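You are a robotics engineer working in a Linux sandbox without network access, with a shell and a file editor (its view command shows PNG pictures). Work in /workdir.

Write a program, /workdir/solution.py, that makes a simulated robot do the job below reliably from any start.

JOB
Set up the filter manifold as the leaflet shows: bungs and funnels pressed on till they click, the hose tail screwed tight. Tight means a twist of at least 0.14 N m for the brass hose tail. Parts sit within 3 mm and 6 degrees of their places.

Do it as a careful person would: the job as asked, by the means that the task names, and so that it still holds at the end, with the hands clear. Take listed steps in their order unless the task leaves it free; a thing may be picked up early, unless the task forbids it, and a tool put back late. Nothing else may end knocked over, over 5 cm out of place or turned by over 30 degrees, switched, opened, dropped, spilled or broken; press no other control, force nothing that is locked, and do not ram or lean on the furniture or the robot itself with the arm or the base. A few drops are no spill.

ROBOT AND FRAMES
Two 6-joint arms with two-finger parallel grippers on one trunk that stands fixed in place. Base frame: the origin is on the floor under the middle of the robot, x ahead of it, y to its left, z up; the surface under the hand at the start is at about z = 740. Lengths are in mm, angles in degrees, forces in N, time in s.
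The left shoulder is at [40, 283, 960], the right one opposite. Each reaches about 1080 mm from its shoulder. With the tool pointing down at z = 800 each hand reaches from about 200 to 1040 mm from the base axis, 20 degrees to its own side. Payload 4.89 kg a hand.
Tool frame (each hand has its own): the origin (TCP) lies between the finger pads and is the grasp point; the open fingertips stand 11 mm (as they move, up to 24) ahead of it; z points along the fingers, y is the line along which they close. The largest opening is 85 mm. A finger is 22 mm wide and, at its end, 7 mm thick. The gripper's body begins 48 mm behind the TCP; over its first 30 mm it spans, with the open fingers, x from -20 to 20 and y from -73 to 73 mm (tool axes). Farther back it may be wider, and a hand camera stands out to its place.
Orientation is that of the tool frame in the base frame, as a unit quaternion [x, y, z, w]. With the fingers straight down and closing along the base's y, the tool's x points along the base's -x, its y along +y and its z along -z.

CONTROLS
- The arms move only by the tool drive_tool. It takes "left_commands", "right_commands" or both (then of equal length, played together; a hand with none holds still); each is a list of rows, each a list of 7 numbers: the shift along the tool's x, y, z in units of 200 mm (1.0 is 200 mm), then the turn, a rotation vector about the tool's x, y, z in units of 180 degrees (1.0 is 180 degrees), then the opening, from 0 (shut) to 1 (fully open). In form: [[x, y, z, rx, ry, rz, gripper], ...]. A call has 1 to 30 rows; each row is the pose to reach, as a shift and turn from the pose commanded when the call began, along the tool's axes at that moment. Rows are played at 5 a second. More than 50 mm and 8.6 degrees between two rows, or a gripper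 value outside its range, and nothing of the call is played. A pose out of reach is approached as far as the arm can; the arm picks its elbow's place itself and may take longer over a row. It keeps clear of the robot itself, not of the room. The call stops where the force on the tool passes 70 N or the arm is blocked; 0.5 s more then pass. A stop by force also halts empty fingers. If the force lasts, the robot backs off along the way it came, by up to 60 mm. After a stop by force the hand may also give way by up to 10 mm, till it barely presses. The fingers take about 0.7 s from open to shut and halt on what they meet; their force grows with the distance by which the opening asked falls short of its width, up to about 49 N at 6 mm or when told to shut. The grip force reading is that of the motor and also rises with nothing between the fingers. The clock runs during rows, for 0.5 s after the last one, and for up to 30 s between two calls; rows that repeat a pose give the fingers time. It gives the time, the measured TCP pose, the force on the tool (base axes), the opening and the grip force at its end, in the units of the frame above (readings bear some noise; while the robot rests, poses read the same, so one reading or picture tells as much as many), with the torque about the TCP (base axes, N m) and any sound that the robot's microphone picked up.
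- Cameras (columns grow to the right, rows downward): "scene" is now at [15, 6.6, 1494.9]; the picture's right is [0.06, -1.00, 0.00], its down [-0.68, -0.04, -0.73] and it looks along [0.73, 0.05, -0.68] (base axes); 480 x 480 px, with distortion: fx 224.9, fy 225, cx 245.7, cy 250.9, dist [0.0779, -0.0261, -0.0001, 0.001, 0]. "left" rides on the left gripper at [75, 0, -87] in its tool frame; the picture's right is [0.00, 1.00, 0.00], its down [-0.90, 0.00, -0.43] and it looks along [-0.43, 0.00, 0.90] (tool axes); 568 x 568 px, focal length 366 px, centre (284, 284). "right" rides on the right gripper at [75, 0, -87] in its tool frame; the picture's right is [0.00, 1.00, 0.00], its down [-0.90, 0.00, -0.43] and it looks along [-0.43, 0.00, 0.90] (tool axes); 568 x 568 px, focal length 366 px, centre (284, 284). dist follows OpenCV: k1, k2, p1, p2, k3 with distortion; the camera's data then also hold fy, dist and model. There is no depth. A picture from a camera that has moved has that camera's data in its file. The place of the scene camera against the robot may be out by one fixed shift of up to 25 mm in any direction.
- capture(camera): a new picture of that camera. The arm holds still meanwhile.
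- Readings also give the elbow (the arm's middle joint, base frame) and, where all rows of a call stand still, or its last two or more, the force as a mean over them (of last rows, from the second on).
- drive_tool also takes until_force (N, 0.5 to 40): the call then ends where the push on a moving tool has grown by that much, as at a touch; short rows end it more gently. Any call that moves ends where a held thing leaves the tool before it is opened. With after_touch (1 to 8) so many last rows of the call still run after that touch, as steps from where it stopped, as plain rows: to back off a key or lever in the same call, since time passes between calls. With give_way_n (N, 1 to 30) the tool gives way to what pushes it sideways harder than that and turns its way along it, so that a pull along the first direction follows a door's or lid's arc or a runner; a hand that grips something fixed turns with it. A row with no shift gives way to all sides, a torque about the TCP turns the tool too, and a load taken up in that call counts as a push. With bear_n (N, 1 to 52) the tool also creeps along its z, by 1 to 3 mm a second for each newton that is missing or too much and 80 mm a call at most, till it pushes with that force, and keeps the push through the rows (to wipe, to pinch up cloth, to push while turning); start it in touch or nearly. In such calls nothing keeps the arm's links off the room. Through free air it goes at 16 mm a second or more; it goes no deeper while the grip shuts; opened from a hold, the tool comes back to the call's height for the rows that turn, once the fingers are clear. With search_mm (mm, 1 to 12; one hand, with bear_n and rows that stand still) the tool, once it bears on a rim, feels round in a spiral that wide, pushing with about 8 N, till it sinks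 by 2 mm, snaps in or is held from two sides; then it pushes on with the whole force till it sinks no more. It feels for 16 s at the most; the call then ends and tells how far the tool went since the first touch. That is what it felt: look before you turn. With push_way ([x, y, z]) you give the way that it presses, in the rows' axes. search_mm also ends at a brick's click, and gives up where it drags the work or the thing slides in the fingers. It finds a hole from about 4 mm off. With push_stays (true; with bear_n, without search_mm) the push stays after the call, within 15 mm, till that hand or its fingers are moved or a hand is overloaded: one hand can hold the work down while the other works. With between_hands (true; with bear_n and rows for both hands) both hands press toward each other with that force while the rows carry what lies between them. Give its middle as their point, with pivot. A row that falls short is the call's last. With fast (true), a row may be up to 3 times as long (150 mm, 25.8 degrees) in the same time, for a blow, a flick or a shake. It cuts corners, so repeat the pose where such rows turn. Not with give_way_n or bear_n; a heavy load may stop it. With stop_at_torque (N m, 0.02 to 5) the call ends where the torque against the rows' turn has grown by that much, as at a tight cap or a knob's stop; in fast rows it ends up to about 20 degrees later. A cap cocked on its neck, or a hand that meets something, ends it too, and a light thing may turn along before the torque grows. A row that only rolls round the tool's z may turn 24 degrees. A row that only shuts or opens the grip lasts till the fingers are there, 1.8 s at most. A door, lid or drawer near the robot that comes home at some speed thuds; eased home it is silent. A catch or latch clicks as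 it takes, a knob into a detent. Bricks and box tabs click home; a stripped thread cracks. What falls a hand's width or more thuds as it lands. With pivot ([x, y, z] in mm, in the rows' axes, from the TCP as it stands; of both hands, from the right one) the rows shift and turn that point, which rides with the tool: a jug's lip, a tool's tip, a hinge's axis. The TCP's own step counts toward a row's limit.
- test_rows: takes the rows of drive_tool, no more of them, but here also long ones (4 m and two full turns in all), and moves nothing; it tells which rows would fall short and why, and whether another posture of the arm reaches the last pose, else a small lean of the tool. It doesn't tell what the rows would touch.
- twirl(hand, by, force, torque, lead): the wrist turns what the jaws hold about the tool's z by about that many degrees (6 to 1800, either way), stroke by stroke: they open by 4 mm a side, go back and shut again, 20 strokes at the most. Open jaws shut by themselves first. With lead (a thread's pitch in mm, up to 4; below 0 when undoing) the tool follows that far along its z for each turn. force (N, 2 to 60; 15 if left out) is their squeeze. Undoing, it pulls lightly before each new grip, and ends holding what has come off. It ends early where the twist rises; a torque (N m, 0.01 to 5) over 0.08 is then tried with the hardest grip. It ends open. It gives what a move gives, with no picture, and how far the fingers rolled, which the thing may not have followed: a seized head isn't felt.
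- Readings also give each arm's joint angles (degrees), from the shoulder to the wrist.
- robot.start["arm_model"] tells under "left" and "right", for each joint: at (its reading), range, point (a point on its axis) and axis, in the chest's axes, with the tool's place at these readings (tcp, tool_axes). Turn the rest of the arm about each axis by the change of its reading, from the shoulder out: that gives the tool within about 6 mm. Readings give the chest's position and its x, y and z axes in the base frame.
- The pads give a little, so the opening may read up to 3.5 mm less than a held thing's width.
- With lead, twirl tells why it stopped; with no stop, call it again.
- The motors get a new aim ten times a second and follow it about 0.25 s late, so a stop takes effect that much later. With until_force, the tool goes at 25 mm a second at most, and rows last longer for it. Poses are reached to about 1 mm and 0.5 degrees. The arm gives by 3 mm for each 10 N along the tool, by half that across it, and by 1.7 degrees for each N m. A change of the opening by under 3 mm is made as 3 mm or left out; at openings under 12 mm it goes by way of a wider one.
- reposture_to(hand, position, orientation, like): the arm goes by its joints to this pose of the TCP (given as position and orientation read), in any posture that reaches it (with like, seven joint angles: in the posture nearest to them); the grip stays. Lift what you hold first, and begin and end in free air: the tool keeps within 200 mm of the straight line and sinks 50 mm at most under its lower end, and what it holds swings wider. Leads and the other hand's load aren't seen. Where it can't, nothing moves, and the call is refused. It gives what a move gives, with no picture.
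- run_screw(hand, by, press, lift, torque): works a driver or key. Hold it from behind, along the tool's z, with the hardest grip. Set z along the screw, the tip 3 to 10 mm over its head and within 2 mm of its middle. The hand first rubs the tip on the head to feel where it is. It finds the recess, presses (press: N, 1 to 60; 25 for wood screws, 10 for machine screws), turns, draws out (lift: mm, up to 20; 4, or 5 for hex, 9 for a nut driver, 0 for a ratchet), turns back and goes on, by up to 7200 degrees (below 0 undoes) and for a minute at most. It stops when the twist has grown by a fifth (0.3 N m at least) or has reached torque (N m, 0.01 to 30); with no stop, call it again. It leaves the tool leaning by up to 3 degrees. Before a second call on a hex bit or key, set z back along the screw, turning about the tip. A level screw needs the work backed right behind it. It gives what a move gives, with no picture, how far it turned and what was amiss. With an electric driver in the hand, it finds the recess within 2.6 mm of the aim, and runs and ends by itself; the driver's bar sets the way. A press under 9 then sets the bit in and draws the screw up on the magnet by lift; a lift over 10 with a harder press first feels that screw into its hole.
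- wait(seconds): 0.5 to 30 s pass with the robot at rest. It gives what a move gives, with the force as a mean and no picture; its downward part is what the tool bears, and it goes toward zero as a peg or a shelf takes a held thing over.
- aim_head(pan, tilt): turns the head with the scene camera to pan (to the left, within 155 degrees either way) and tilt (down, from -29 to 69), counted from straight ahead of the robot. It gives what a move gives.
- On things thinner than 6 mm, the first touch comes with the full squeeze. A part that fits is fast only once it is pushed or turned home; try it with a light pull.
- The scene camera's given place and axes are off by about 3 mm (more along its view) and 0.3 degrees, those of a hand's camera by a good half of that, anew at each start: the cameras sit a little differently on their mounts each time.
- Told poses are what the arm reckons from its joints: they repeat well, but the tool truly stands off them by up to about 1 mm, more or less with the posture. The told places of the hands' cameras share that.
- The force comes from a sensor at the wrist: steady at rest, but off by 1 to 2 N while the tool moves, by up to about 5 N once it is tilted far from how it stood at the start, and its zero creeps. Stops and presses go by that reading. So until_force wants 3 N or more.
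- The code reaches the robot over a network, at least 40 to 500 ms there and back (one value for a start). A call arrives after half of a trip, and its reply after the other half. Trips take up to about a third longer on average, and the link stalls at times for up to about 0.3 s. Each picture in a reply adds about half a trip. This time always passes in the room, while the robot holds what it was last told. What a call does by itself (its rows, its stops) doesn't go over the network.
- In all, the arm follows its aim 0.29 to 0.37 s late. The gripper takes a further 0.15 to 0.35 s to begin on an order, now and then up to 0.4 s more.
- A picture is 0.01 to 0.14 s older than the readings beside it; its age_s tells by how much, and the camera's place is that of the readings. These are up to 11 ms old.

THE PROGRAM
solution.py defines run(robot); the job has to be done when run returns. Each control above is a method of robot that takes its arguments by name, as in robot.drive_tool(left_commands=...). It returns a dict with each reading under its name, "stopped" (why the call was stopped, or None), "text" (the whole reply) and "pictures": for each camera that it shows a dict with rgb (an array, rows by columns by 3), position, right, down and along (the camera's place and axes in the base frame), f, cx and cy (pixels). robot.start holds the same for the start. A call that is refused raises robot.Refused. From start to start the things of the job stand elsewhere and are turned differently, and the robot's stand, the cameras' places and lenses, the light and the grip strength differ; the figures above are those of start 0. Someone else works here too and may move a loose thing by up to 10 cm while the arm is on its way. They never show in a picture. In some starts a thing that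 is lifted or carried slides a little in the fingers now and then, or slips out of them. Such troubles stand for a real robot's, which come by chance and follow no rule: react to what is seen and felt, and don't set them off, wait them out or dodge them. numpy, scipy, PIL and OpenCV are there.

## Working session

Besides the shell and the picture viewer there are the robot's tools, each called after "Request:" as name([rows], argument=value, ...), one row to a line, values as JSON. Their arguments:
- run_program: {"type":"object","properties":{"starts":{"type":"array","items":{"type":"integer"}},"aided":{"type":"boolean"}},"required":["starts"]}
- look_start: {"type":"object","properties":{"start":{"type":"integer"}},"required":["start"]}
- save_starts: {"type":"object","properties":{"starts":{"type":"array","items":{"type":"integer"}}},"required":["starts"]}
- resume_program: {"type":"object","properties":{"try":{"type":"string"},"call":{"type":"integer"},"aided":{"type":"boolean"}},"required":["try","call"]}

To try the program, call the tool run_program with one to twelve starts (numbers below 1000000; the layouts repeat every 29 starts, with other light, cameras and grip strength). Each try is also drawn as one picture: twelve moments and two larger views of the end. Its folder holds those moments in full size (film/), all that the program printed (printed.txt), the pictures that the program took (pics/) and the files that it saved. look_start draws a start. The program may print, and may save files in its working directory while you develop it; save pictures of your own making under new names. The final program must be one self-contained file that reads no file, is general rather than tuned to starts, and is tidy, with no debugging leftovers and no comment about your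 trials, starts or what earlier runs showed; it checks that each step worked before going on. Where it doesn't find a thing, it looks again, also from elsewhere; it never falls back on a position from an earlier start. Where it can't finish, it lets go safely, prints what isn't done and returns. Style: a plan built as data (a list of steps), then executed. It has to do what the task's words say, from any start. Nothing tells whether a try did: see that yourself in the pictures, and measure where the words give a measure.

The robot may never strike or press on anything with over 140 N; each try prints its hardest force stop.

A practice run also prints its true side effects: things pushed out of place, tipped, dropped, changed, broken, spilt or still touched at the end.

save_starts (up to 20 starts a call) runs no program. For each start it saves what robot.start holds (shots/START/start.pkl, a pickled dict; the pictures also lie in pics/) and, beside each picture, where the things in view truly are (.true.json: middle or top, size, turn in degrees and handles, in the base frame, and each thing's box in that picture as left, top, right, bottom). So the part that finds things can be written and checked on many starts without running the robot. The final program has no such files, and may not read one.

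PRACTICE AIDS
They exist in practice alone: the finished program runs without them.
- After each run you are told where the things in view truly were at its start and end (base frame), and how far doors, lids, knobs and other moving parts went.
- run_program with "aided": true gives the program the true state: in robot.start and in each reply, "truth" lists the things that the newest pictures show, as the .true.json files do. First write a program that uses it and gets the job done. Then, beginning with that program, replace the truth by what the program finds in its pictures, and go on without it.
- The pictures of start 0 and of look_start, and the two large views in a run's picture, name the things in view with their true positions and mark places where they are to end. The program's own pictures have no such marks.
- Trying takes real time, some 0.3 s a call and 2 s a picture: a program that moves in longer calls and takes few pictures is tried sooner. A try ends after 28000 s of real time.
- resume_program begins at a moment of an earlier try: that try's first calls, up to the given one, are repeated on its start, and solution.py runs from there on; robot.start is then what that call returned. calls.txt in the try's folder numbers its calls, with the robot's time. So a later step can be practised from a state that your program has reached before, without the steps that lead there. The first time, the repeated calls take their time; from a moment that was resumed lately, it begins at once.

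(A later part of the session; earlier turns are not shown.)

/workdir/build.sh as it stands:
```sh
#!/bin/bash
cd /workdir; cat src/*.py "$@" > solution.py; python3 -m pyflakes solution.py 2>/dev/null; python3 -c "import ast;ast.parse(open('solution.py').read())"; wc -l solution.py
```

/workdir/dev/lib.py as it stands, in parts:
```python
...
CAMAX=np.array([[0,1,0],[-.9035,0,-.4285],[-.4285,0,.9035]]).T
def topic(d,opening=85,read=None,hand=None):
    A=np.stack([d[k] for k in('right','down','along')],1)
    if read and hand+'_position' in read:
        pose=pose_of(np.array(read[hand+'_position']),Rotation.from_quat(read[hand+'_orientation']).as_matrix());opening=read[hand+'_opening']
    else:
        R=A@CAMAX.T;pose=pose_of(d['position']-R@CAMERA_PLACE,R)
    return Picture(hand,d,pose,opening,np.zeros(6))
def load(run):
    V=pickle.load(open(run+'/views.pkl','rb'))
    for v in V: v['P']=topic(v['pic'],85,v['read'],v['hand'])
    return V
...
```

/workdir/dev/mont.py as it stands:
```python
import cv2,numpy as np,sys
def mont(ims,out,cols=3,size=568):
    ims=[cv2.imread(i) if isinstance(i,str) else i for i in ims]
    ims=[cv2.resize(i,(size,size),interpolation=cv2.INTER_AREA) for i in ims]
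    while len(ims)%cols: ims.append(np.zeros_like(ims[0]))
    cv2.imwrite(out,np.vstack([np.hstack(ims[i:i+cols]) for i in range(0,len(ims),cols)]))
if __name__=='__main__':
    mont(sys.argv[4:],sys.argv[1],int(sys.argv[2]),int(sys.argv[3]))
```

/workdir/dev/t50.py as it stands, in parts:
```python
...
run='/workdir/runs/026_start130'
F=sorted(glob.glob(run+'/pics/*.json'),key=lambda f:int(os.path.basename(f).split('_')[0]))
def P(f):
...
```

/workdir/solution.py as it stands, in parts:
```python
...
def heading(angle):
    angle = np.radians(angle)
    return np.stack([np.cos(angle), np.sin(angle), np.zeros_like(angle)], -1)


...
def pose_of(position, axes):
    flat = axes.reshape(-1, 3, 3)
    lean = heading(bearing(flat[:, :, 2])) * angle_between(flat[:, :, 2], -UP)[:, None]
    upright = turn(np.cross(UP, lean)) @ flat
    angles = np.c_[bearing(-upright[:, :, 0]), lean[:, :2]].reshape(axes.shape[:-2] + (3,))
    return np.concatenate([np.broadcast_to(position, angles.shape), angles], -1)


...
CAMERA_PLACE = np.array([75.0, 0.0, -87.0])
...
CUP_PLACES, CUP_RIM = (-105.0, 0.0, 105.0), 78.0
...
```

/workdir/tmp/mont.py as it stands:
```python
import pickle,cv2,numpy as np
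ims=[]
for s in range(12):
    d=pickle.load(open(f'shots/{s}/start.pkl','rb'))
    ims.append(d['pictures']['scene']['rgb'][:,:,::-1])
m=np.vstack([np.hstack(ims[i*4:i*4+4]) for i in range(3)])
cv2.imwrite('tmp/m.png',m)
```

Request:
run_program(starts=[136,137,138,139,140,141,142,143,144,145,146,147])

```text
start 136: the program ran to its end; ended at 741 s after 388 calls; force stops 0; side effects: none; picture: runs/029_start136/film.png
truly, at the start (base frame, mm): steel manifold middle [736.0, 231.0, 779.0], turned -89.0 degrees; blue filter base middle [575.0, 407.0, 765.0], turned -99.0 degrees; white support disc middle [684.0, 545.0, 776.0], turned -94.0 degrees; funnel lid middle [671.0, -204.0, 753.0], turned -151.0 degrees; blue filter base middle [730.0, 642.0, 765.0], turned -164.0 degrees; white support disc middle [759.0, 540.0, 776.0], turned -94.0 degrees; funnel lid middle [795.0, -168.0, 753.0], turned 131.0 degrees; blue filter base middle [852.0, 331.0, 765.0], turned -111.0 degrees; white support disc middle [834.0, 535.0, 776.0], turned -94.0 degrees; funnel lid middle [691.0, -80.0, 753.0], turned 30.0 degrees; red bung middle [631.0, 188.0, 753.0], turned 109.0 degrees; amber funnel middle [889.0, 220.0, 767.0], turned -114.0 degrees; red bung middle [877.0, 135.0, 753.0], turned -126.0 degrees; amber funnel middle [615.0, 30.0, 767.0], turned 141.0 degrees; red bung middle [554.0, 313.0, 753.0], turned -30.0 degrees; amber funnel middle [937.0, -40.0, 767.0], turned 14.0 degrees
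truly, at the end (base frame, mm): steel manifold middle [736.0, 232.0, 779.0], turned -89.0 degrees; funnel lid middle [738.0, 145.0, 924.0], turned -120.0 degrees; funnel lid middle [736.0, 250.0, 924.0], turned 172.0 degrees; blue filter base middle [737.0, 144.0, 833.0], turned -129.0 degrees; funnel lid middle [735.0, 354.0, 924.0], turned 70.0 degrees; amber funnel middle [734.0, 354.0, 884.0], turned -169.0 degrees; red bung middle [738.0, 144.0, 819.0], turned -64.0 degrees; amber funnel middle [736.0, 249.0, 884.0], turned -159.0 degrees; amber funnel middle [737.0, 144.0, 884.0], turned 20.0 degrees; brass hose tail middle [739.0, 64.0, 808.0], turned -119.0 degrees
The filter manifold is set up.

start 137: the program ran to its end; ended at 852 s after 390 calls; force stops 0; side effects: none; picture: runs/029_start137/film.png
truly, at the start (base frame, mm): steel manifold middle [727.0, 188.0, 779.0], turned -88.0 degrees; blue filter base middle [681.0, 612.0, 765.0], turned 158.0 degrees; white support disc middle [677.0, 496.0, 776.0], turned -90.0 degrees; funnel lid middle [566.0, 41.0, 753.0], turned -46.0 degrees; blue filter base middle [564.0, 448.0, 765.0], turned -113.0 degrees; white support disc middle [752.0, 497.0, 776.0], turned -90.0 degrees; funnel lid middle [830.0, -204.0, 753.0], turned -24.0 degrees; blue filter base middle [803.0, 594.0, 765.0], turned 83.0 degrees; white support disc middle [827.0, 497.0, 776.0], turned -90.0 degrees; funnel lid middle [621.0, -173.0, 753.0], turned -98.0 degrees; red bung middle [585.0, 145.0, 753.0], turned -77.0 degrees; amber funnel middle [670.0, -60.0, 767.0], turned -163.0 degrees; red bung middle [606.0, 254.0, 753.0], turned -48.0 degrees; amber funnel middle [860.0, -17.0, 767.0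], turned 143.0 degrees; red bung middle [876.0, 69.0, 753.0], turned -69.0 degrees; amber funnel middle [855.0, 169.0, 767.0], turned -150.0 degrees
truly, at the end (base frame, mm): steel manifold middle [727.0, 188.0, 779.0], turned -88.0 degrees; funnel lid middle [722.0, 310.0, 924.0], turned -24.0 degrees; blue filter base middle [731.0, 101.0, 833.0], turned -151.0 degrees; funnel lid middle [731.0, 101.0, 924.0], turned -1.0 degrees; blue filter base middle [726.0, 205.0, 833.0], turned 56.0 degrees; funnel lid middle [727.0, 205.0, 924.0], turned -66.0 degrees; amber funnel middle [731.0, 101.0, 884.0], turned 162.0 degrees; amber funnel middle [726.0, 205.0, 884.0], turned -168.0 degrees; red bung middle [731.0, 100.0, 819.0], turned -107.0 degrees; amber funnel middle [722.0, 311.0, 884.0], turned -153.0 degrees; brass hose tail middle [734.0, 21.0, 808.0], turned 62.0 degrees
The filter manifold is set up.

start 138: the program ran to its end; ended at 304 s after 159 calls; force stops 0; side effects: man tail on the floor; picture: runs/029_start138/film.png
truly, at the start (base frame, mm): steel manifold middle [694.0, 141.0, 779.0], turned -87.0 degrees; blue filter base middle [516.0, 325.0, 765.0], turned -30.0 degrees; white support disc middle [615.0, 495.0, 776.0], turned -90.0 degrees; funnel lid middle [567.0, 142.0, 753.0], turned -127.0 degrees; blue filter base middle [687.0, 607.0, 765.0], turned 94.0 degrees; white support disc middle [690.0, 495.0, 776.0], turned -90.0 degrees; funnel lid middle [654.0, -271.0, 753.0], turned 174.0 degrees; blue filter base middle [852.0, 365.0, 765.0], turned -30.0 degrees; white support disc middle [765.0, 495.0, 776.0], turned -90.0 degrees; funnel lid middle [850.0, -213.0, 753.0], turned 110.0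 degrees; red bung middle [919.0, 508.0, 753.0], turned 29.0 degrees; amber funnel middle [877.0, -119.0, 767.0], turned 144.0 degrees; red bung middle [503.0, 405.0, 753.0], turned 133.0 degrees; amber funnel middle [662.0, -116.0, 767.0], turned 147.0 degrees; red bung middle [555.0, -68.0, 753.0], turned 153.0 degrees; amber funnel middle [849.0, 99.0, 767.0], turned 153.0 degrees
truly, at the end (base frame, mm): steel manifold middle [694.0, 141.0, 779.0], turned -87.0 degrees; blue filter base middle [516.0, 325.0, 765.0], turned -30.0 degrees; white support disc middle [615.0, 495.0, 776.0], turned -90.0 degrees; funnel lid middle [567.0, 142.0, 753.0], turned -127.0 degrees; blue filter base middle [687.0, 607.0, 765.0], turned 94.0 degrees; white support disc middle [690.0, 495.0, 776.0], turned -90.0 degrees; funnel lid middle [654.0, -271.0, 753.0], turned 174.0 degrees; blue filter base middle [852.0, 365.0, 765.0], turned -30.0 degrees; white support disc middle [765.0, 495.0, 776.0], turned -90.0 degrees; funnel lid middle [850.0, -213.0, 753.0], turned 110.0 degrees; red bung middle [919.0, 508.0, 753.0], turned 29.0 degrees; amber funnel middle [877.0, -119.0, 767.0], turned 144.0 degrees; red bung middle [503.0, 405.0, 753.0], turned 133.0 degrees; amber funnel middle [662.0, -116.0, 767.0], turned 147.0 degrees; red bung middle [555.0, -68.0, 753.0], turned 153.0 degrees; amber funnel middle [849.0, 99.0, 767.0], turned 153.0 degrees
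Taking up the hose tail anew: the part has left the fingers.
Stopped: no hose tail is to be seen. Not done: hose tail 1, bung 1, bung 2, bung 3, filter base 1, filter base 2, filter base 3, support disc 1, support disc 2, support disc 3, funnel 1, funnel 2, funnel 3, lid 1, lid 2, lid 3, the last look, clearing the hands.

start 139: the program ran to its end; ended at 1043 s after 440 calls; force stops 0; side effects: none; picture: runs/029_start139/film.png
truly, at the start (base frame, mm): steel manifold middle [848.0, 178.0, 779.0], turned -89.0 degrees; blue filter base middle [731.0, 59.0, 765.0], turned -146.0 degrees; white support disc middle [776.0, 500.0, 776.0], turned -72.0 degrees; funnel lid middle [973.0, -67.0, 753.0], turned 156.0 degrees; blue filter base middle [1002.0, 158.0, 765.0], turned -150.0 degrees; white support disc middle [848.0, 523.0, 776.0], turned -72.0 degrees; funnel lid middle [868.0, -118.0, 753.0], turned 150.0 degrees; blue filter base middle [988.0, 252.0, 765.0], turned -80.0 degrees; white support disc middle [919.0, 546.0, 776.0], turned -72.0 degrees; funnel lid middle [887.0, -294.0, 753.0], turned -122.0 degrees; red bung middle [740.0, 288.0, 753.0], turned -153.0 degrees; amber funnel middle [741.0, -287.0, 767.0], turned -169.0 degrees; red bung middle [737.0, 203.0, 753.0], turned 59.0 degrees; amber funnel middle [753.0, -61.0, 767.0], turned -147.0 degrees; red bung middle [652.0, 29.0, 753.0], turned -157.0 degrees; amber funnel middle [673.0, -190.0, 767.0], turned -72.0 degrees
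truly, at the end (base frame, mm): steel manifold middle [847.0, 178.0, 779.0], turned -89.0 degrees; blue filter base middle [848.0, 91.0, 833.0], turned -135.0 degrees; funnel lid middle [845.0, 301.0, 924.0], turned 177.0 degrees; blue filter base middle [847.0, 196.0, 833.0], turned -130.0 degrees; funnel lid middle [847.0, 196.0, 924.0], turned 171.0 degrees; funnel lid middle [848.0, 91.0, 924.0], turned -92.0 degrees; amber funnel middle [848.0, 91.0, 884.0], turned -120.0 degrees; red bung middle [846.0, 196.0, 819.0], turned 60.0 degrees; amber funnel middle [845.0, 301.0, 884.0], turned -148.0 degrees; red bung middle [849.0, 91.0, 819.0], turned -145.0 degrees; amber funnel middle [847.0, 196.0, 884.0], turned 47.0 degrees; brass hose tail middle [851.0, 11.0, 808.0], turned 61.0 degrees
The filter manifold is set up.

start 140: the program ran to its end; ended at 883 s after 437 calls; force stops 0; side effects: none; picture: runs/029_start140/film.png
truly, at the start (base frame, mm): steel manifold middle [876.0, 45.0, 779.0], turned -92.0 degrees; blue filter base middle [632.0, 93.0, 765.0], turned -94.0 degrees; white support disc middle [822.0, 408.0, 776.0], turned -97.0 degrees; funnel lid middle [659.0, -369.0, 753.0], turned -116.0 degrees; blue filter base middle [689.0, 279.0, 765.0], turned 64.0 degrees; white support disc middle [896.0, 399.0, 776.0], turned -97.0 degrees; funnel lid middle [686.0, -101.0, 753.0], turned -179.0 degrees; blue filter base middle [683.0, 192.0, 765.0], turned -157.0 degrees; white support disc middle [971.0, 389.0, 776.0], turned -97.0 degrees; funnel lid middle [1054.0, -279.0, 753.0], turned -66.0 degrees; red bung middle [921.0, 520.0, 753.0], turned 136.0 degrees; amber funnel middle [725.0, -247.0, 767.0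], turned 127.0 degrees; red bung middle [740.0, 58.0, 753.0], turned -80.0 degrees; amber funnel middle [841.0, -253.0, 767.0], turned -141.0 degrees; red bung middle [704.0, -11.0, 753.0], turned -101.0 degrees; amber funnel middle [962.0, -189.0, 767.0], turned 179.0 degrees
truly, at the end (base frame, mm): steel manifold middle [875.0, 45.0, 779.0], turned -92.0 degrees; blue filter base middle [872.0, -43.0, 833.0], turned -106.0 degrees; funnel lid middle [873.0, -42.0, 924.0], turned -78.0 degrees; funnel lid middle [879.0, 167.0, 924.0], turned -160.0 degrees; blue filter base middle [876.0, 62.0, 833.0], turned -168.0 degrees; funnel lid middle [876.0, 62.0, 924.0], turned -58.0 degrees; amber funnel middle [876.0, 62.0, 884.0], turned -143.0 degrees; amber funnel middle [872.0, -43.0, 884.0], turned -135.0 degrees; amber funnel middle [879.0, 167.0, 884.0], turned 177.0 degrees; brass hose tail middle [870.0, -123.0, 808.0], turned 178.0 degrees
The filter manifold is set up.

start 141: the program ran to its end; ended at 892 s after 422 calls; force stops 0; side effects: none; picture: runs/029_start141/film.png
truly, at the start (base frame, mm): steel manifold middle [751.0, 93.0, 779.0], turned -89.0 degrees; blue filter base middle [869.0, 216.0, 765.0], turned 145.0 degrees; white support disc middle [620.0, 435.0, 776.0], turned -86.0 degrees; funnel lid middle [532.0, -57.0, 753.0], turned 119.0 degrees; blue filter base middle [949.0, 324.0, 765.0], turned -167.0 degrees; white support disc middle [694.0, 440.0, 776.0], turned -86.0 degrees; funnel lid middle [628.0, -339.0, 753.0], turned -59.0 degrees; blue filter base middle [601.0, 212.0, 765.0], turned -70.0 degrees; white support disc middle [769.0, 446.0, 776.0], turned -86.0 degrees; funnel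 lid middle [909.0, -350.0, 753.0], turned 50.0 degrees; red bung middle [625.0, -80.0, 753.0], turned -4.0 degrees; amber funnel middle [680.0, -234.0, 767.0], turned -158.0 degrees; red bung middle [588.0, 102.0, 753.0], turned 126.0 degrees; amber funnel middle [631.0, 7.0, 767.0], turned 8.0 degrees; red bung middle [543.0, 288.0, 753.0], turned 134.0 degrees; amber funnel middle [870.0, 28.0, 767.0], turned -68.0 degrees
truly, at the end (base frame, mm): steel manifold middle [751.0, 93.0, 779.0], turned -89.0 degrees; blue filter base middle [752.0, 6.0, 833.0], turned 147.0 degrees; funnel lid middle [750.0, 216.0, 924.0], turned 139.0 degrees; blue filter base middle [749.0, 216.0, 833.0], turned -175.0 degrees; funnel lid middle [751.0, 111.0, 924.0], turned -18.0 degrees; blue filter base middle [751.0, 111.0, 833.0], turned -68.0 degrees; funnel lid middle [752.0, 6.0, 924.0], turned 72.0 degrees; amber funnel middle [752.0, 6.0, 884.0], turned -159.0 degrees; amber funnel middle [751.0, 111.0, 884.0], turned -27.0 degrees; red bung middle [749.0, 216.0, 819.0], turned 125.0 degrees; amber funnel middle [749.0, 216.0, 884.0], turned 30.0 degrees; brass hose tail middle [754.0, -74.0, 808.0], turned 121.0 degrees
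The filter manifold is set up.

start 142: the program ran to its end; ended at 852 s after 377 calls; force stops 0; side effects: none; picture: runs/029_start142/film.png
truly, at the start (base frame, mm): steel manifold middle [747.0, 85.0, 779.0], turned -103.0 degrees; blue filter base middle [789.0, 494.0, 765.0], turned -75.0 degrees; white support disc middle [615.0, 395.0, 776.0], turned -90.0 degrees; funnel lid middle [501.0, -99.0, 753.0], turned -7.0 degrees; blue filter base middle [661.0, 491.0, 765.0], turned -93.0 degrees; white support disc middle [690.0, 395.0, 776.0], turned -90.0 degrees; funnel lid middle [661.0, -213.0, 753.0], turned 76.0 degrees; blue filter base middle [500.0, 180.0, 765.0], turned 165.0 degrees; white support disc middle [765.0, 395.0, 776.0], turned -90.0 degrees; funnel lid middle [798.0, -244.0, 753.0], turned 59.0 degrees; red bung middle [607.0, 188.0, 753.0], turned -161.0 degrees; amber funnel middle [592.0, -73.0, 767.0], turned -81.0 degrees; red bung middle [504.0, 257.0, 753.0], turned 104.0 degrees; amber funnel middle [595.0, -393.0, 767.0], turned 82.0 degrees; red bung middle [553.0, -208.0, 753.0], turned 83.0 degrees; amber funnel middle [858.0, -365.0, 767.0], turned -86.0 degrees
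truly, at the end (base frame, mm): steel manifold middle [747.0, 85.0, 779.0], turned -103.0 degrees; blue filter base middle [774.0, 204.0, 833.0], turned -99.0 degrees; funnel lid middle [775.0, 204.0, 924.0], turned 30.0 degrees; blue filter base middle [751.0, 101.0, 833.0], turned -126.0 degrees; funnel lid middle [751.0, 101.0, 924.0], turned 104.0 degrees; blue filter base middle [727.0, 0.0, 833.0], turned 151.0 degrees; funnel lid middle [728.0, 0.0, 924.0], turned 85.0 degrees; red bung middle [751.0, 102.0, 819.0], turned -164.0 degrees; amber funnel middle [774.0, 204.0, 884.0], turned -3.0 degrees; red bung middle [774.0, 204.0, 819.0], turned 151.0 degrees; amber funnel middle [727.0, 0.0, 884.0], turned -152.0 degrees; red bung middle [727.0, -1.0, 819.0], turned 100.0 degrees; amber funnel middle [751.0, 101.0, 884.0], turned -154.0 degrees; brass hose tail middle [710.0, -79.0, 808.0], turned 47.0 degrees
The filter manifold is set up.

start 143: the program ran to its end; ended at 1016 s after 432 calls; force stops 0; side effects: none; picture: runs/029_start143/film.png
truly, at the start (base frame, mm): steel manifold middle [811.0, 33.0, 779.0], turned -91.0 degrees; blue filter base middle [641.0, 353.0, 765.0], turned -103.0 degrees; white support disc middle [728.0, 352.0, 776.0], turned -95.0 degrees; funnel lid middle [692.0, -221.0, 753.0], turned 48.0 degrees; blue filter base middle [635.0, 94.0, 765.0], turned -55.0 degrees; white support disc middle [803.0, 345.0, 776.0], turned -95.0 degrees; funnel lid middle [833.0, -212.0, 753.0], turned -152.0 degrees; blue filter base middle [619.0, 229.0, 765.0], turned 62.0 degrees; white support disc middle [877.0, 338.0, 776.0], turned -95.0 degrees; funnel lid middle [1016.0, -286.0, 753.0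], turned -160.0 degrees; red bung middle [714.0, 10.0, 753.0], turned 84.0 degrees; amber funnel middle [701.0, -109.0, 767.0], turned 93.0 degrees; red bung middle [638.0, -13.0, 753.0], turned 46.0 degrees; amber funnel middle [778.0, -335.0, 767.0], turned 165.0 degrees; red bung middle [624.0, -91.0, 753.0], turned 72.0 degrees; amber funnel middle [947.0, -191.0, 767.0], turned 121.0 degrees
truly, at the end (base frame, mm): steel manifold middle [811.0, 33.0, 779.0], turned -91.0 degrees; blue filter base middle [813.0, 156.0, 833.0], turned -123.0 degrees; funnel lid middle [812.0, 52.0, 924.0], turned 67.0 degrees; blue filter base middle [810.0, -54.0, 833.0], turned -56.0 degrees; funnel lid middle [812.0, 157.0, 924.0], turned -133.0 degrees; blue filter base middle [812.0, 51.0, 833.0], turned 51.0 degrees; funnel lid middle [810.0, -54.0, 924.0], turned -150.0 degrees; red bung middle [813.0, 156.0, 819.0], turned 94.0 degrees; amber funnel middle [813.0, 156.0, 884.0], turned -152.0 degrees; amber funnel middle [810.0, -54.0, 884.0], turned -156.0 degrees; amber funnel middle [812.0, 51.0, 884.0], turned -159.0 degrees; brass hose tail middle [810.0, -134.0, 808.0], turned 120.0 degrees
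Taking up the hose tail anew: the hose tail is not between the fingers.
The filter manifold is set up.

start 144: the program ran to its end; ended at 898 s after 436 calls; force stops 0; side effects: none; picture: runs/029_start144/film.png
truly, at the start (base frame, mm): steel manifold middle [856.0, 158.0, 779.0], turned -90.0 degrees; blue filter base middle [683.0, 246.0, 765.0], turned 62.0 degrees; white support disc middle [682.0, 519.0, 776.0], turned -95.0 degrees; funnel lid middle [685.0, -217.0, 753.0], turned 130.0 degrees; blue filter base middle [820.0, 616.0, 765.0], turned 62.0 degrees; white support disc middle [757.0, 511.0, 776.0], turned -95.0 degrees; funnel lid middle [922.0, -255.0, 753.0], turned -91.0 degrees; blue filter base middle [950.0, 435.0, 765.0], turned -132.0 degrees; white support disc middle [832.0, 504.0, 776.0], turned -95.0 degrees; funnel lid middle [713.0, -87.0, 753.0], turned 142.0 degrees; red bung middle [995.0, 277.0, 753.0], turned -30.0 degrees; amber funnel middle [1018.0, -63.0, 767.0], turned -158.0 degrees; red bung middle [656.0, 36.0, 753.0], turned 161.0 degrees; amber funnel middle [659.0, 113.0, 767.0], turned -138.0 degrees; red bung middle [986.0, 96.0, 753.0], turned 46.0 degrees; amber funnel middle [863.0, -101.0, 767.0], turned -62.0 degrees
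truly, at the end (base frame, mm): steel manifold middle [856.0, 158.0, 779.0], turned -90.0 degrees; blue filter base middle [856.0, 71.0, 833.0], turned 52.0 degrees; funnel lid middle [855.0, 175.0, 924.0], turned 159.0 degrees; blue filter base middle [856.0, 281.0, 833.0], turned 42.0 degrees; funnel lid middle [856.0, 72.0, 924.0], turned -62.0 degrees; blue filter base middle [855.0, 176.0, 833.0], turned -153.0 degrees; funnel lid middle [856.0, 281.0, 924.0], turned 172.0 degrees; red bung middle [856.0, 281.0, 819.0], turned -10.0 degrees; amber funnel middle [855.0, 176.0, 884.0], turned 154.0 degrees; amber funnel middle [856.0, 281.0, 884.0], turned -179.0 degrees; amber funnel middle [856.0, 71.0, 884.0], turned 40.0 degrees; brass hose tail middle [856.0, -9.0, 808.0], turned -60.0 degrees
The filter manifold is set up.

start 145: the program ran to its end; ended at 1097 s after 448 calls; force stops 0; side effects: none; picture: runs/029_start145/film.png
truly, at the start (base frame, mm): steel manifold middle [876.0, 88.0, 779.0], turned -87.0 degrees; blue filter base middle [694.0, 397.0, 765.0], turned 48.0 degrees; white support disc middle [784.0, 413.0, 776.0], turned -91.0 degrees; funnel lid middle [772.0, -388.0, 753.0], turned -123.0 degrees; blue filter base middle [683.0, 487.0, 765.0], turned -50.0 degrees; white support disc middle [859.0, 412.0, 776.0], turned -91.0 degrees; funnel lid middle [779.0, -203.0, 753.0], turned -156.0 degrees; blue filter base middle [1072.0, 349.0, 765.0], turned -131.0 degrees; white support disc middle [934.0, 411.0, 776.0], turned -91.0 degrees; funnel lid middle [909.0, -350.0, 753.0], turned -20.0 degrees; red bung middle [714.0, 114.0, 753.0], turned 111.0 degrees; amber funnel middle [672.0, -205.0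, 767.0], turned -115.0 degrees; red bung middle [735.0, 24.0, 753.0], turned -131.0 degrees; amber funnel middle [926.0, -216.0, 767.0], turned -89.0 degrees; red bung middle [660.0, -73.0, 753.0], turned -70.0 degrees; amber funnel middle [994.0, -307.0, 767.0], turned 87.0 degrees
truly, at the end (base frame, mm): steel manifold middle [874.0, 89.0, 779.0], turned -87.0 degrees; blue filter base middle [874.0, 106.0, 833.0], turned 20.0 degrees; funnel lid middle [880.0, 1.0, 924.0], turned -90.0 degrees; funnel lid middle [868.0, 211.0, 924.0], turned -124.0 degrees; blue filter base middle [879.0, 1.0, 833.0], turned -138.0 degrees; funnel lid middle [874.0, 106.0, 924.0], turned 13.0 degrees; amber funnel middle [868.0, 212.0, 884.0], turned 173.0 degrees; amber funnel middle [874.0, 106.0, 884.0], turned -157.0 degrees; amber funnel middle [879.0, 1.0, 884.0], turned -168.0 degrees; brass hose tail middle [883.0, -78.0, 808.0], turned 123.0 degrees
Taking up the lid anew: the lid is not between the fingers.
The filter manifold is set up.

start 146: the program ran to its end; ended at 759 s after 388 calls; force stops 0; side effects: none; picture: runs/029_start146/film.png
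truly, at the start (base frame, mm): steel manifold middle [705.0, 41.0, 779.0], turned -91.0 degrees; blue filter base middle [563.0, 450.0, 765.0], turned -71.0 degrees; white support disc middle [615.0, 345.0, 776.0], turned -90.0 degrees; funnel lid middle [526.0, -139.0, 753.0], turned -23.0 degrees; blue filter base middle [844.0, 123.0, 765.0], turned 32.0 degrees; white support disc middle [690.0, 345.0, 776.0], turned -90.0 degrees; funnel lid middle [608.0, -437.0, 753.0], turned -37.0 degrees; blue filter base middle [844.0, 270.0, 765.0], turned -55.0 degrees; white support disc middle [765.0, 345.0, 776.0], turned -90.0 degrees; funnel lid middle [687.0, -233.0, 753.0], turned 177.0 degrees; red bung middle [590.0, 114.0, 753.0], turned 82.0 degrees; amber funnel middle [823.0, -60.0, 767.0], turned 8.0 degrees; red bung middle [593.0, -43.0, 753.0], turned -17.0 degrees; amber funnel middle [611.0, -332.0, 767.0], turned -156.0 degrees; red bung middle [532.0, -4.0, 753.0], turned -98.0 degrees; amber funnel middle [800.0, -207.0, 767.0], turned 107.0 degrees
truly, at the end (base frame, mm): steel manifold middle [705.0, 40.0, 779.0], turned -91.0 degrees; blue filter base middle [707.0, 163.0, 833.0], turned -102.0 degrees; funnel lid middle [707.0, 164.0, 924.0], turned -4.0 degrees; blue filter base middle [703.0, -47.0, 833.0], turned 10.0 degrees; funnel lid middle [703.0, -47.0, 924.0], turned 3.0 degrees; blue filter base middle [705.0, 58.0, 833.0], turned -76.0 degrees; funnel lid middle [706.0, 58.0, 924.0], turned -154.0 degrees; red bung middle [708.0, 163.0, 819.0], turned 73.0 degrees; amber funnel middle [707.0, 163.0, 884.0], turned -146.0 degrees; amber funnel middle [703.0, -47.0, 884.0], turned -161.0 degrees; amber funnel middle [705.0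, 58.0, 884.0], turned -150.0 degrees; brass hose tail middle [701.0, -127.0, 808.0], turned 178.0 degrees
The filter manifold is set up.

start 147: the program ran to its end; ended at 960 s after 475 calls; force stops 0; side effects: none; picture: runs/029_start147/film.png
truly, at the start (base frame, mm): steel manifold middle [734.0, 62.0, 779.0], turned -95.0 degrees; blue filter base middle [615.0, 200.0, 765.0], turned -91.0 degrees; white support disc middle [698.0, 390.0, 776.0], turned -95.0 degrees; funnel lid middle [657.0, -234.0, 753.0], turned -1.0 degrees; blue filter base middle [702.0, 489.0, 765.0], turned 27.0 degrees; white support disc middle [773.0, 383.0, 776.0], turned -95.0 degrees; funnel lid middle [743.0, -178.0, 753.0], turned 22.0 degrees; blue filter base middle [897.0, 171.0, 765.0], turned 111.0 degrees; white support disc middle [847.0, 376.0, 776.0], turned -95.0 degrees; funnel lid middle [829.0, -268.0, 753.0], turned 95.0 degrees; red bung middle [892.0, 81.0, 753.0], turned -61.0 degrees; amber funnel middle [833.0, -391.0, 767.0], turned -81.0 degrees; red bung middle [863.0, -36.0, 753.0], turned 152.0 degrees; amber funnel middle [586.0, -97.0, 767.0], turned -127.0 degrees; red bung middle [603.0, 111.0, 753.0], turned -10.0 degrees; amber funnel middle [900.0, -157.0, 767.0], turned -133.0 degrees
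truly, at the end (base frame, mm): steel manifold middle [734.0, 62.0, 779.0], turned -95.0 degrees; funnel lid middle [735.0, 79.0, 924.0], turned 25.0 degrees; blue filter base middle [744.0, 184.0, 833.0], turned 4.0 degrees; funnel lid middle [744.0, 184.0, 924.0], turned 57.0 degrees; blue filter base middle [735.0, 80.0, 833.0], turned 106.0 degrees; funnel lid middle [727.0, -25.0, 924.0], turned 120.0 degrees; amber funnel middle [726.0, -25.0, 884.0], turned -155.0 degrees; amber funnel middle [744.0, 184.0, 884.0], turned -174.0 degrees; red bung middle [744.0, 184.0, 819.0], turned -7.0 degrees; amber funnel middle [735.0, 80.0, 884.0], turned -153.0 degrees; brass hose tail middle [720.0, -105.0, 808.0], turned 115.0 degrees
Taking up the filter base anew: the filter base is not between the fingers.
The filter manifold is set up.
```

```bash
cd /workdir && md5sum solution.py runs/029_start147/solution.py tmp/final_029.py && sed -n '28,62p' runs/029_start138/calls.txt | tr '\n' ';'; echo; ls runs/029_start138/pics | grep png | sed -n '14,30p' | tr '\n' ' '; cd dev && cat > t56.py <<'E'
from lib import *
import json
def files(run): return [f for f in sorted(glob.glob(run+'/pics/*.json'),key=lambda f:int(os.path.basename(f).split('_')[0])) if 'scene' not in f and 'true' not in f and not os.path.basename(f).startswith('000')]
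def data(f): return {k:np.array(v) if isinstance(v,list) else v for k,v in json.load(open(f)).items()}
F=files('/workdir/runs/029_start138')[14:22];ims=[]
for f in F:
    d=data(f);A=np.stack([d[k] for k in('right','down','along')],1);R=A@CAMAX.T
    print(os.path.basename(f),pose_of(d['position']-R@CAMERA_PLACE,R).round())
    im=cv2.resize(cv2.imread(f[:-5]+'.png'),(350,350),interpolation=cv2.INTER_AREA);cv2.putText(im,os.path.basename(f)[:-5],(5,20),0,.6,(0,255,0),2);ims.append(im)
cv2.imwrite('/workdir/tmp/v138.png',np.vstack([np.hstack(ims[:4]),np.hstack(ims[4:])]))
M={136:(736,232,-89),137:(727,188,-88),139:(847,178,-89),140:(875,45,-92),141:(751,93,-89),142:(747,85,-103),143:(811,33,-91),144:(856,158,-90),145:(874,89,-87),146:(705,40,-91),147:(734,62,-95)}
rows=[]
for s,(x,y,yaw) in M.items():
    F=files('/workdir/runs/029_start%d'%s);row=[]
    for u in CUP_PLACES:
        t=np.array([x,y,863.])+(u-17.3)*heading(float(yaw));best=None
        for f in F:
            d=data(f);v=t-d['position'];z=v@d['along']
            if not 60<z<330 or -v[2]/np.linalg.norm(v)<.8: continue
            c=(d['cx']+d['f']*(v@d['right'])/z,d['cy']+d['f']*(v@d['down'])/z);h=int(34*d['f']/z)
            if min(c)<h*.6 or max(c)>568-h*.6: continue
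            im=cv2.resize(cv2.getRectSubPix(cv2.imread(f[:-5]+'.png'),(2*h,2*h),c),(150,150),interpolation=cv2.INTER_CUBIC)
            hs=cv2.cvtColor(im,cv2.COLOR_BGR2HSV);r=np.hypot(*(np.mgrid[:150,:150]-75))
            white=((hs[...,1]<60)&(hs[...,2]>110))[r<38].mean();blue=((hs[...,0]>95)&(hs[...,0]<130)&(hs[...,1]>100))[(r>48)&(r<60)].mean()
            if white>.7 and blue>.25 and (best is None or -z>best[0]): best=(-z,im)
        im=best[1] if best else np.zeros((150,150,3),np.uint8);cv2.putText(im,str(s),(2,14),0,.5,(0,255,0),1);row.append(im)
    rows.append(np.hstack(row))
rows.append(rows[0]*0)
cv2.imwrite('/workdir/tmp/vdisc.png',np.vstack([np.hstack(rows[i:i+3]) for i in range(0,12,3)]))
E
python3 t56.py
```

```text
f7ae2992af2718a3fe1eb59ffb8e4e01  solution.py
f7ae2992af2718a3fe1eb59ffb8e4e01  runs/029_start147/solution.py
f7ae2992af2718a3fe1eb59ffb8e4e01  tmp/final_029.py
28 52.3 s drive_tool;29 52.4 s capture;30 55.7 s drive_tool;31 55.8 s capture;32 73.2 s drive_tool;33 78.0 s drive_tool;34 78.1 s capture;35 82.2 s drive_tool;36 82.2 s capture;37 86.3 s drive_tool;38 86.3 s capture;39 88.6 s drive_tool;40 88.6 s capture;41 89.8 s drive_tool;42 91.1 s drive_tool;43 93.0 s drive_tool;44 94.0 s drive_tool;45 96.5 s drive_tool;46 96.5 s capture;47 98.9 s drive_tool;48 99.0 s capture;49 103.8 s drive_tool;50 107.0 s drive_tool;51 107.1 s capture;52 109.7 s drive_tool;53 109.8 s capture;54 112.4 s drive_tool;55 112.5 s capture;56 114.3 s drive_tool;57 114.4 s capture;58 118.4 s drive_tool;59 122.2 s drive_tool;60 122.2 s capture;61 125.0 s drive_tool;62 125.0 s capture;
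029_right.png 033_left.png 036_left.png 038_left.png 042_right.png 045_right.png 047_right.png 050_right.png 057_right.png 059_right.png 063_left.png 066_left.png 068_left.png 070_left.png 074_right.png 077_right.png 079_right.png 042_right.json [599. 237. 875.   0. -15.  -0.]
045_right.json [471. 243. 815.  -4.  44.  -4.]
047_right.json [521. 239. 766.  -4.  45.  -4.]
050_right.json [521. 239. 766.  -4.  45.  -4.]
057_right.json [ 554.  239. 1020.   -0.  -10.   -0.]
059_right.json [758. -26. 924.  -0. -15.   0.]
063_left.json [ 705.  499. 1067.   -1.  -15.    0.]
066_left.json [ 891.  499. 1071.    0.    1.    0.]
```

View /workdir/tmp/v138.png

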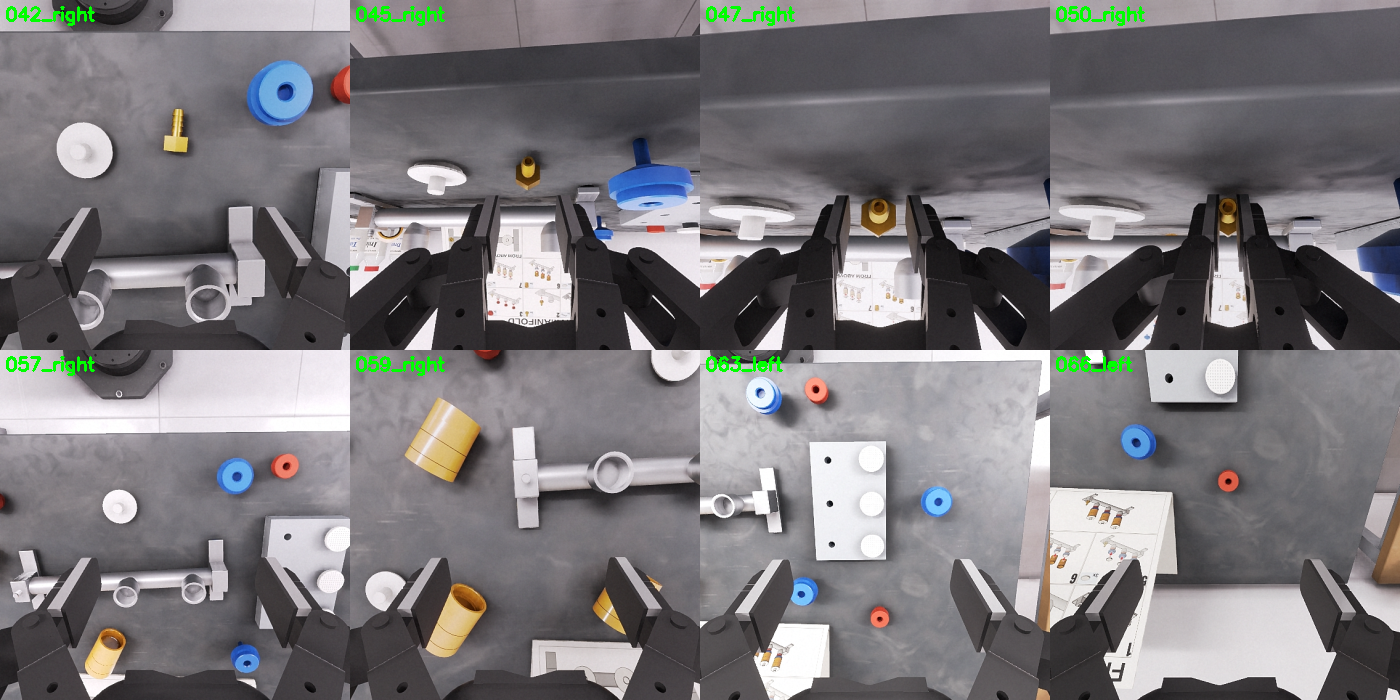

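View /workdir/tmp/vdisc.png

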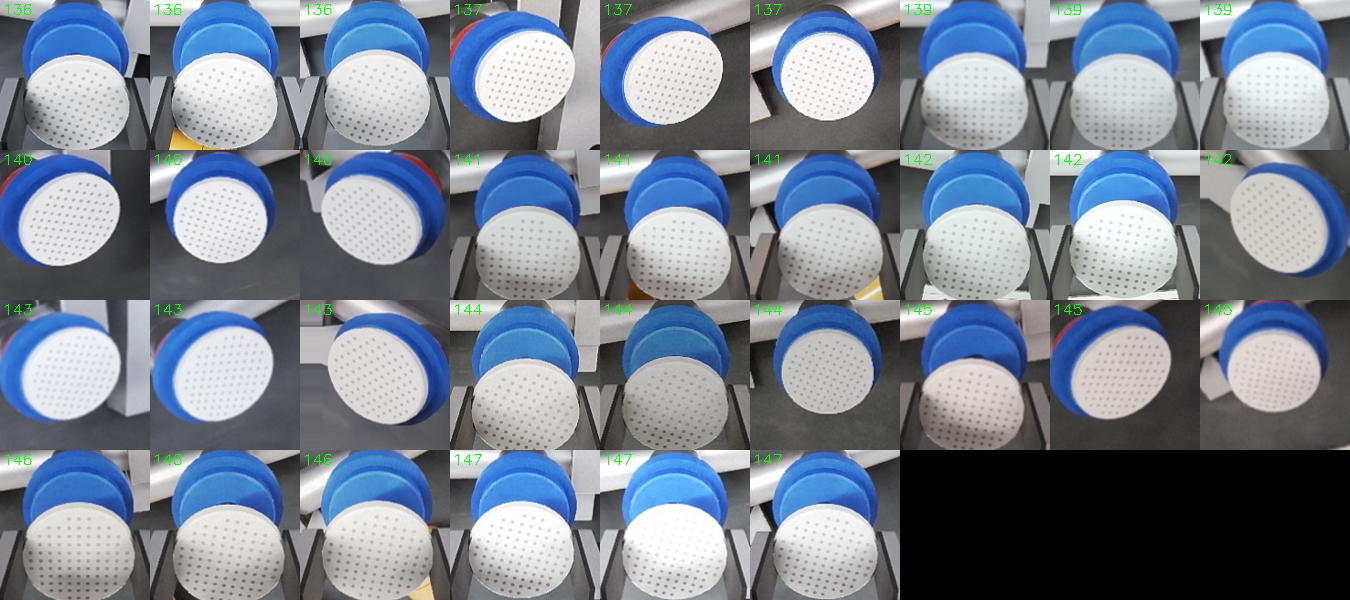

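```bash
cd /workdir && cat > solution.py <<'E'
def run(robot):
    s = robot.start
    print({k: s.get(k) for k in ("time_s", "right_position", "right_opening", "right_grasp_force", "stopped", "heard")})
    for _ in range(4):
        r = robot.capture(camera="right")
        t = r.get("truth") or []
        t = t["things"] if isinstance(t, dict) else t
        print(r.get("time_s"), [(x["centre"], x.get("tilt")) for x in t if "brass" in x["name"]])
        r = robot.wait(seconds=0.5)
        print("  heard", r.get("heard"))
E
```

```text
(no output)
```

Request:
resume_program(try="029_start138", call=42, aided=true)

```text
start 138: the program ran to its end; ended at 96 s after 8 calls; force stops 0; side effects: man tail on the floor; picture: runs/030_start138/film.png
truly, at the start (base frame, mm): steel manifold middle [694.0, 141.0, 779.0], turned -87.0 degrees; blue filter base middle [516.0, 325.0, 765.0], turned -30.0 degrees; white support disc middle [615.0, 495.0, 776.0], turned -90.0 degrees; funnel lid middle [567.0, 142.0, 753.0], turned -127.0 degrees; blue filter base middle [687.0, 607.0, 765.0], turned 94.0 degrees; white support disc middle [690.0, 495.0, 776.0], turned -90.0 degrees; funnel lid middle [654.0, -271.0, 753.0], turned 174.0 degrees; blue filter base middle [852.0, 365.0, 765.0], turned -30.0 degrees; white support disc middle [765.0, 495.0, 776.0], turned -90.0 degrees; funnel lid middle [850.0, -213.0, 753.0], turned 110.0 degrees; red bung middle [919.0, 508.0, 753.0], turned 29.0 degrees; amber funnel middle [877.0, -119.0, 767.0], turned 144.0 degrees; red bung middle [503.0, 405.0, 753.0], turned 133.0 degrees; amber funnel middle [662.0, -116.0, 767.0], turned 147.0 degrees; red bung middle [555.0, -68.0, 753.0],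 turned 153.0 degrees; amber funnel middle [849.0, 99.0, 767.0], turned 153.0 degrees
truly, at the end (base frame, mm): steel manifold middle [694.0, 141.0, 779.0], turned -87.0 degrees; blue filter base middle [516.0, 325.0, 765.0], turned -30.0 degrees; white support disc middle [615.0, 495.0, 776.0], turned -90.0 degrees; funnel lid middle [567.0, 142.0, 753.0], turned -127.0 degrees; blue filter base middle [687.0, 607.0, 765.0], turned 94.0 degrees; white support disc middle [690.0, 495.0, 776.0], turned -90.0 degrees; blue filter base middle [852.0, 365.0, 765.0], turned -30.0 degrees; white support disc middle [765.0, 495.0, 776.0], turned -90.0 degrees; funnel lid middle [850.0, -213.0, 753.0], turned 110.0 degrees; red bung middle [919.0, 508.0, 753.0], turned 29.0 degrees; amber funnel middle [877.0, -119.0, 767.0], turned 144.0 degrees; red bung middle [503.0, 405.0, 753.0], turned 133.0 degrees; amber funnel middle [662.0, -116.0, 767.0], turned 147.0 degrees; amber funnel middle [849.0, 99.0, 767.0], turned 153.0 degrees; brass hose tail middle [798.0, -360.0, 10.0], turned 98.0 degrees; filter block middle [690.0, 455.0, 758.0], turned -90.0 degrees
{'time_s': 91.1, 'right_position': [521.0, 238.7, 845.8], 'right_opening': 0.0, 'right_grasp_force': 44.0, 'stopped': 'stopped in row 3 (right hand): the held thing left the tool; the commanded pose is now the measured one', 'heard': None}
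None []
  heard thud, thud, thud
None []
  heard None
None []
  heard None
None []
  heard None
```

```bash
cd /workdir && ./build.sh && md5sum solution.py tmp/final_029.py && ls -d runs/030* && ls runs/030*/pics
```

```text
2007 solution.py
f7ae2992af2718a3fe1eb59ffb8e4e01  solution.py
f7ae2992af2718a3fe1eb59ffb8e4e01  tmp/final_029.py
runs/030_start138
054_right.json
054_right.png
056_right.json
056_right.png
058_right.json
058_right.png
061_right.json
061_right.png
```

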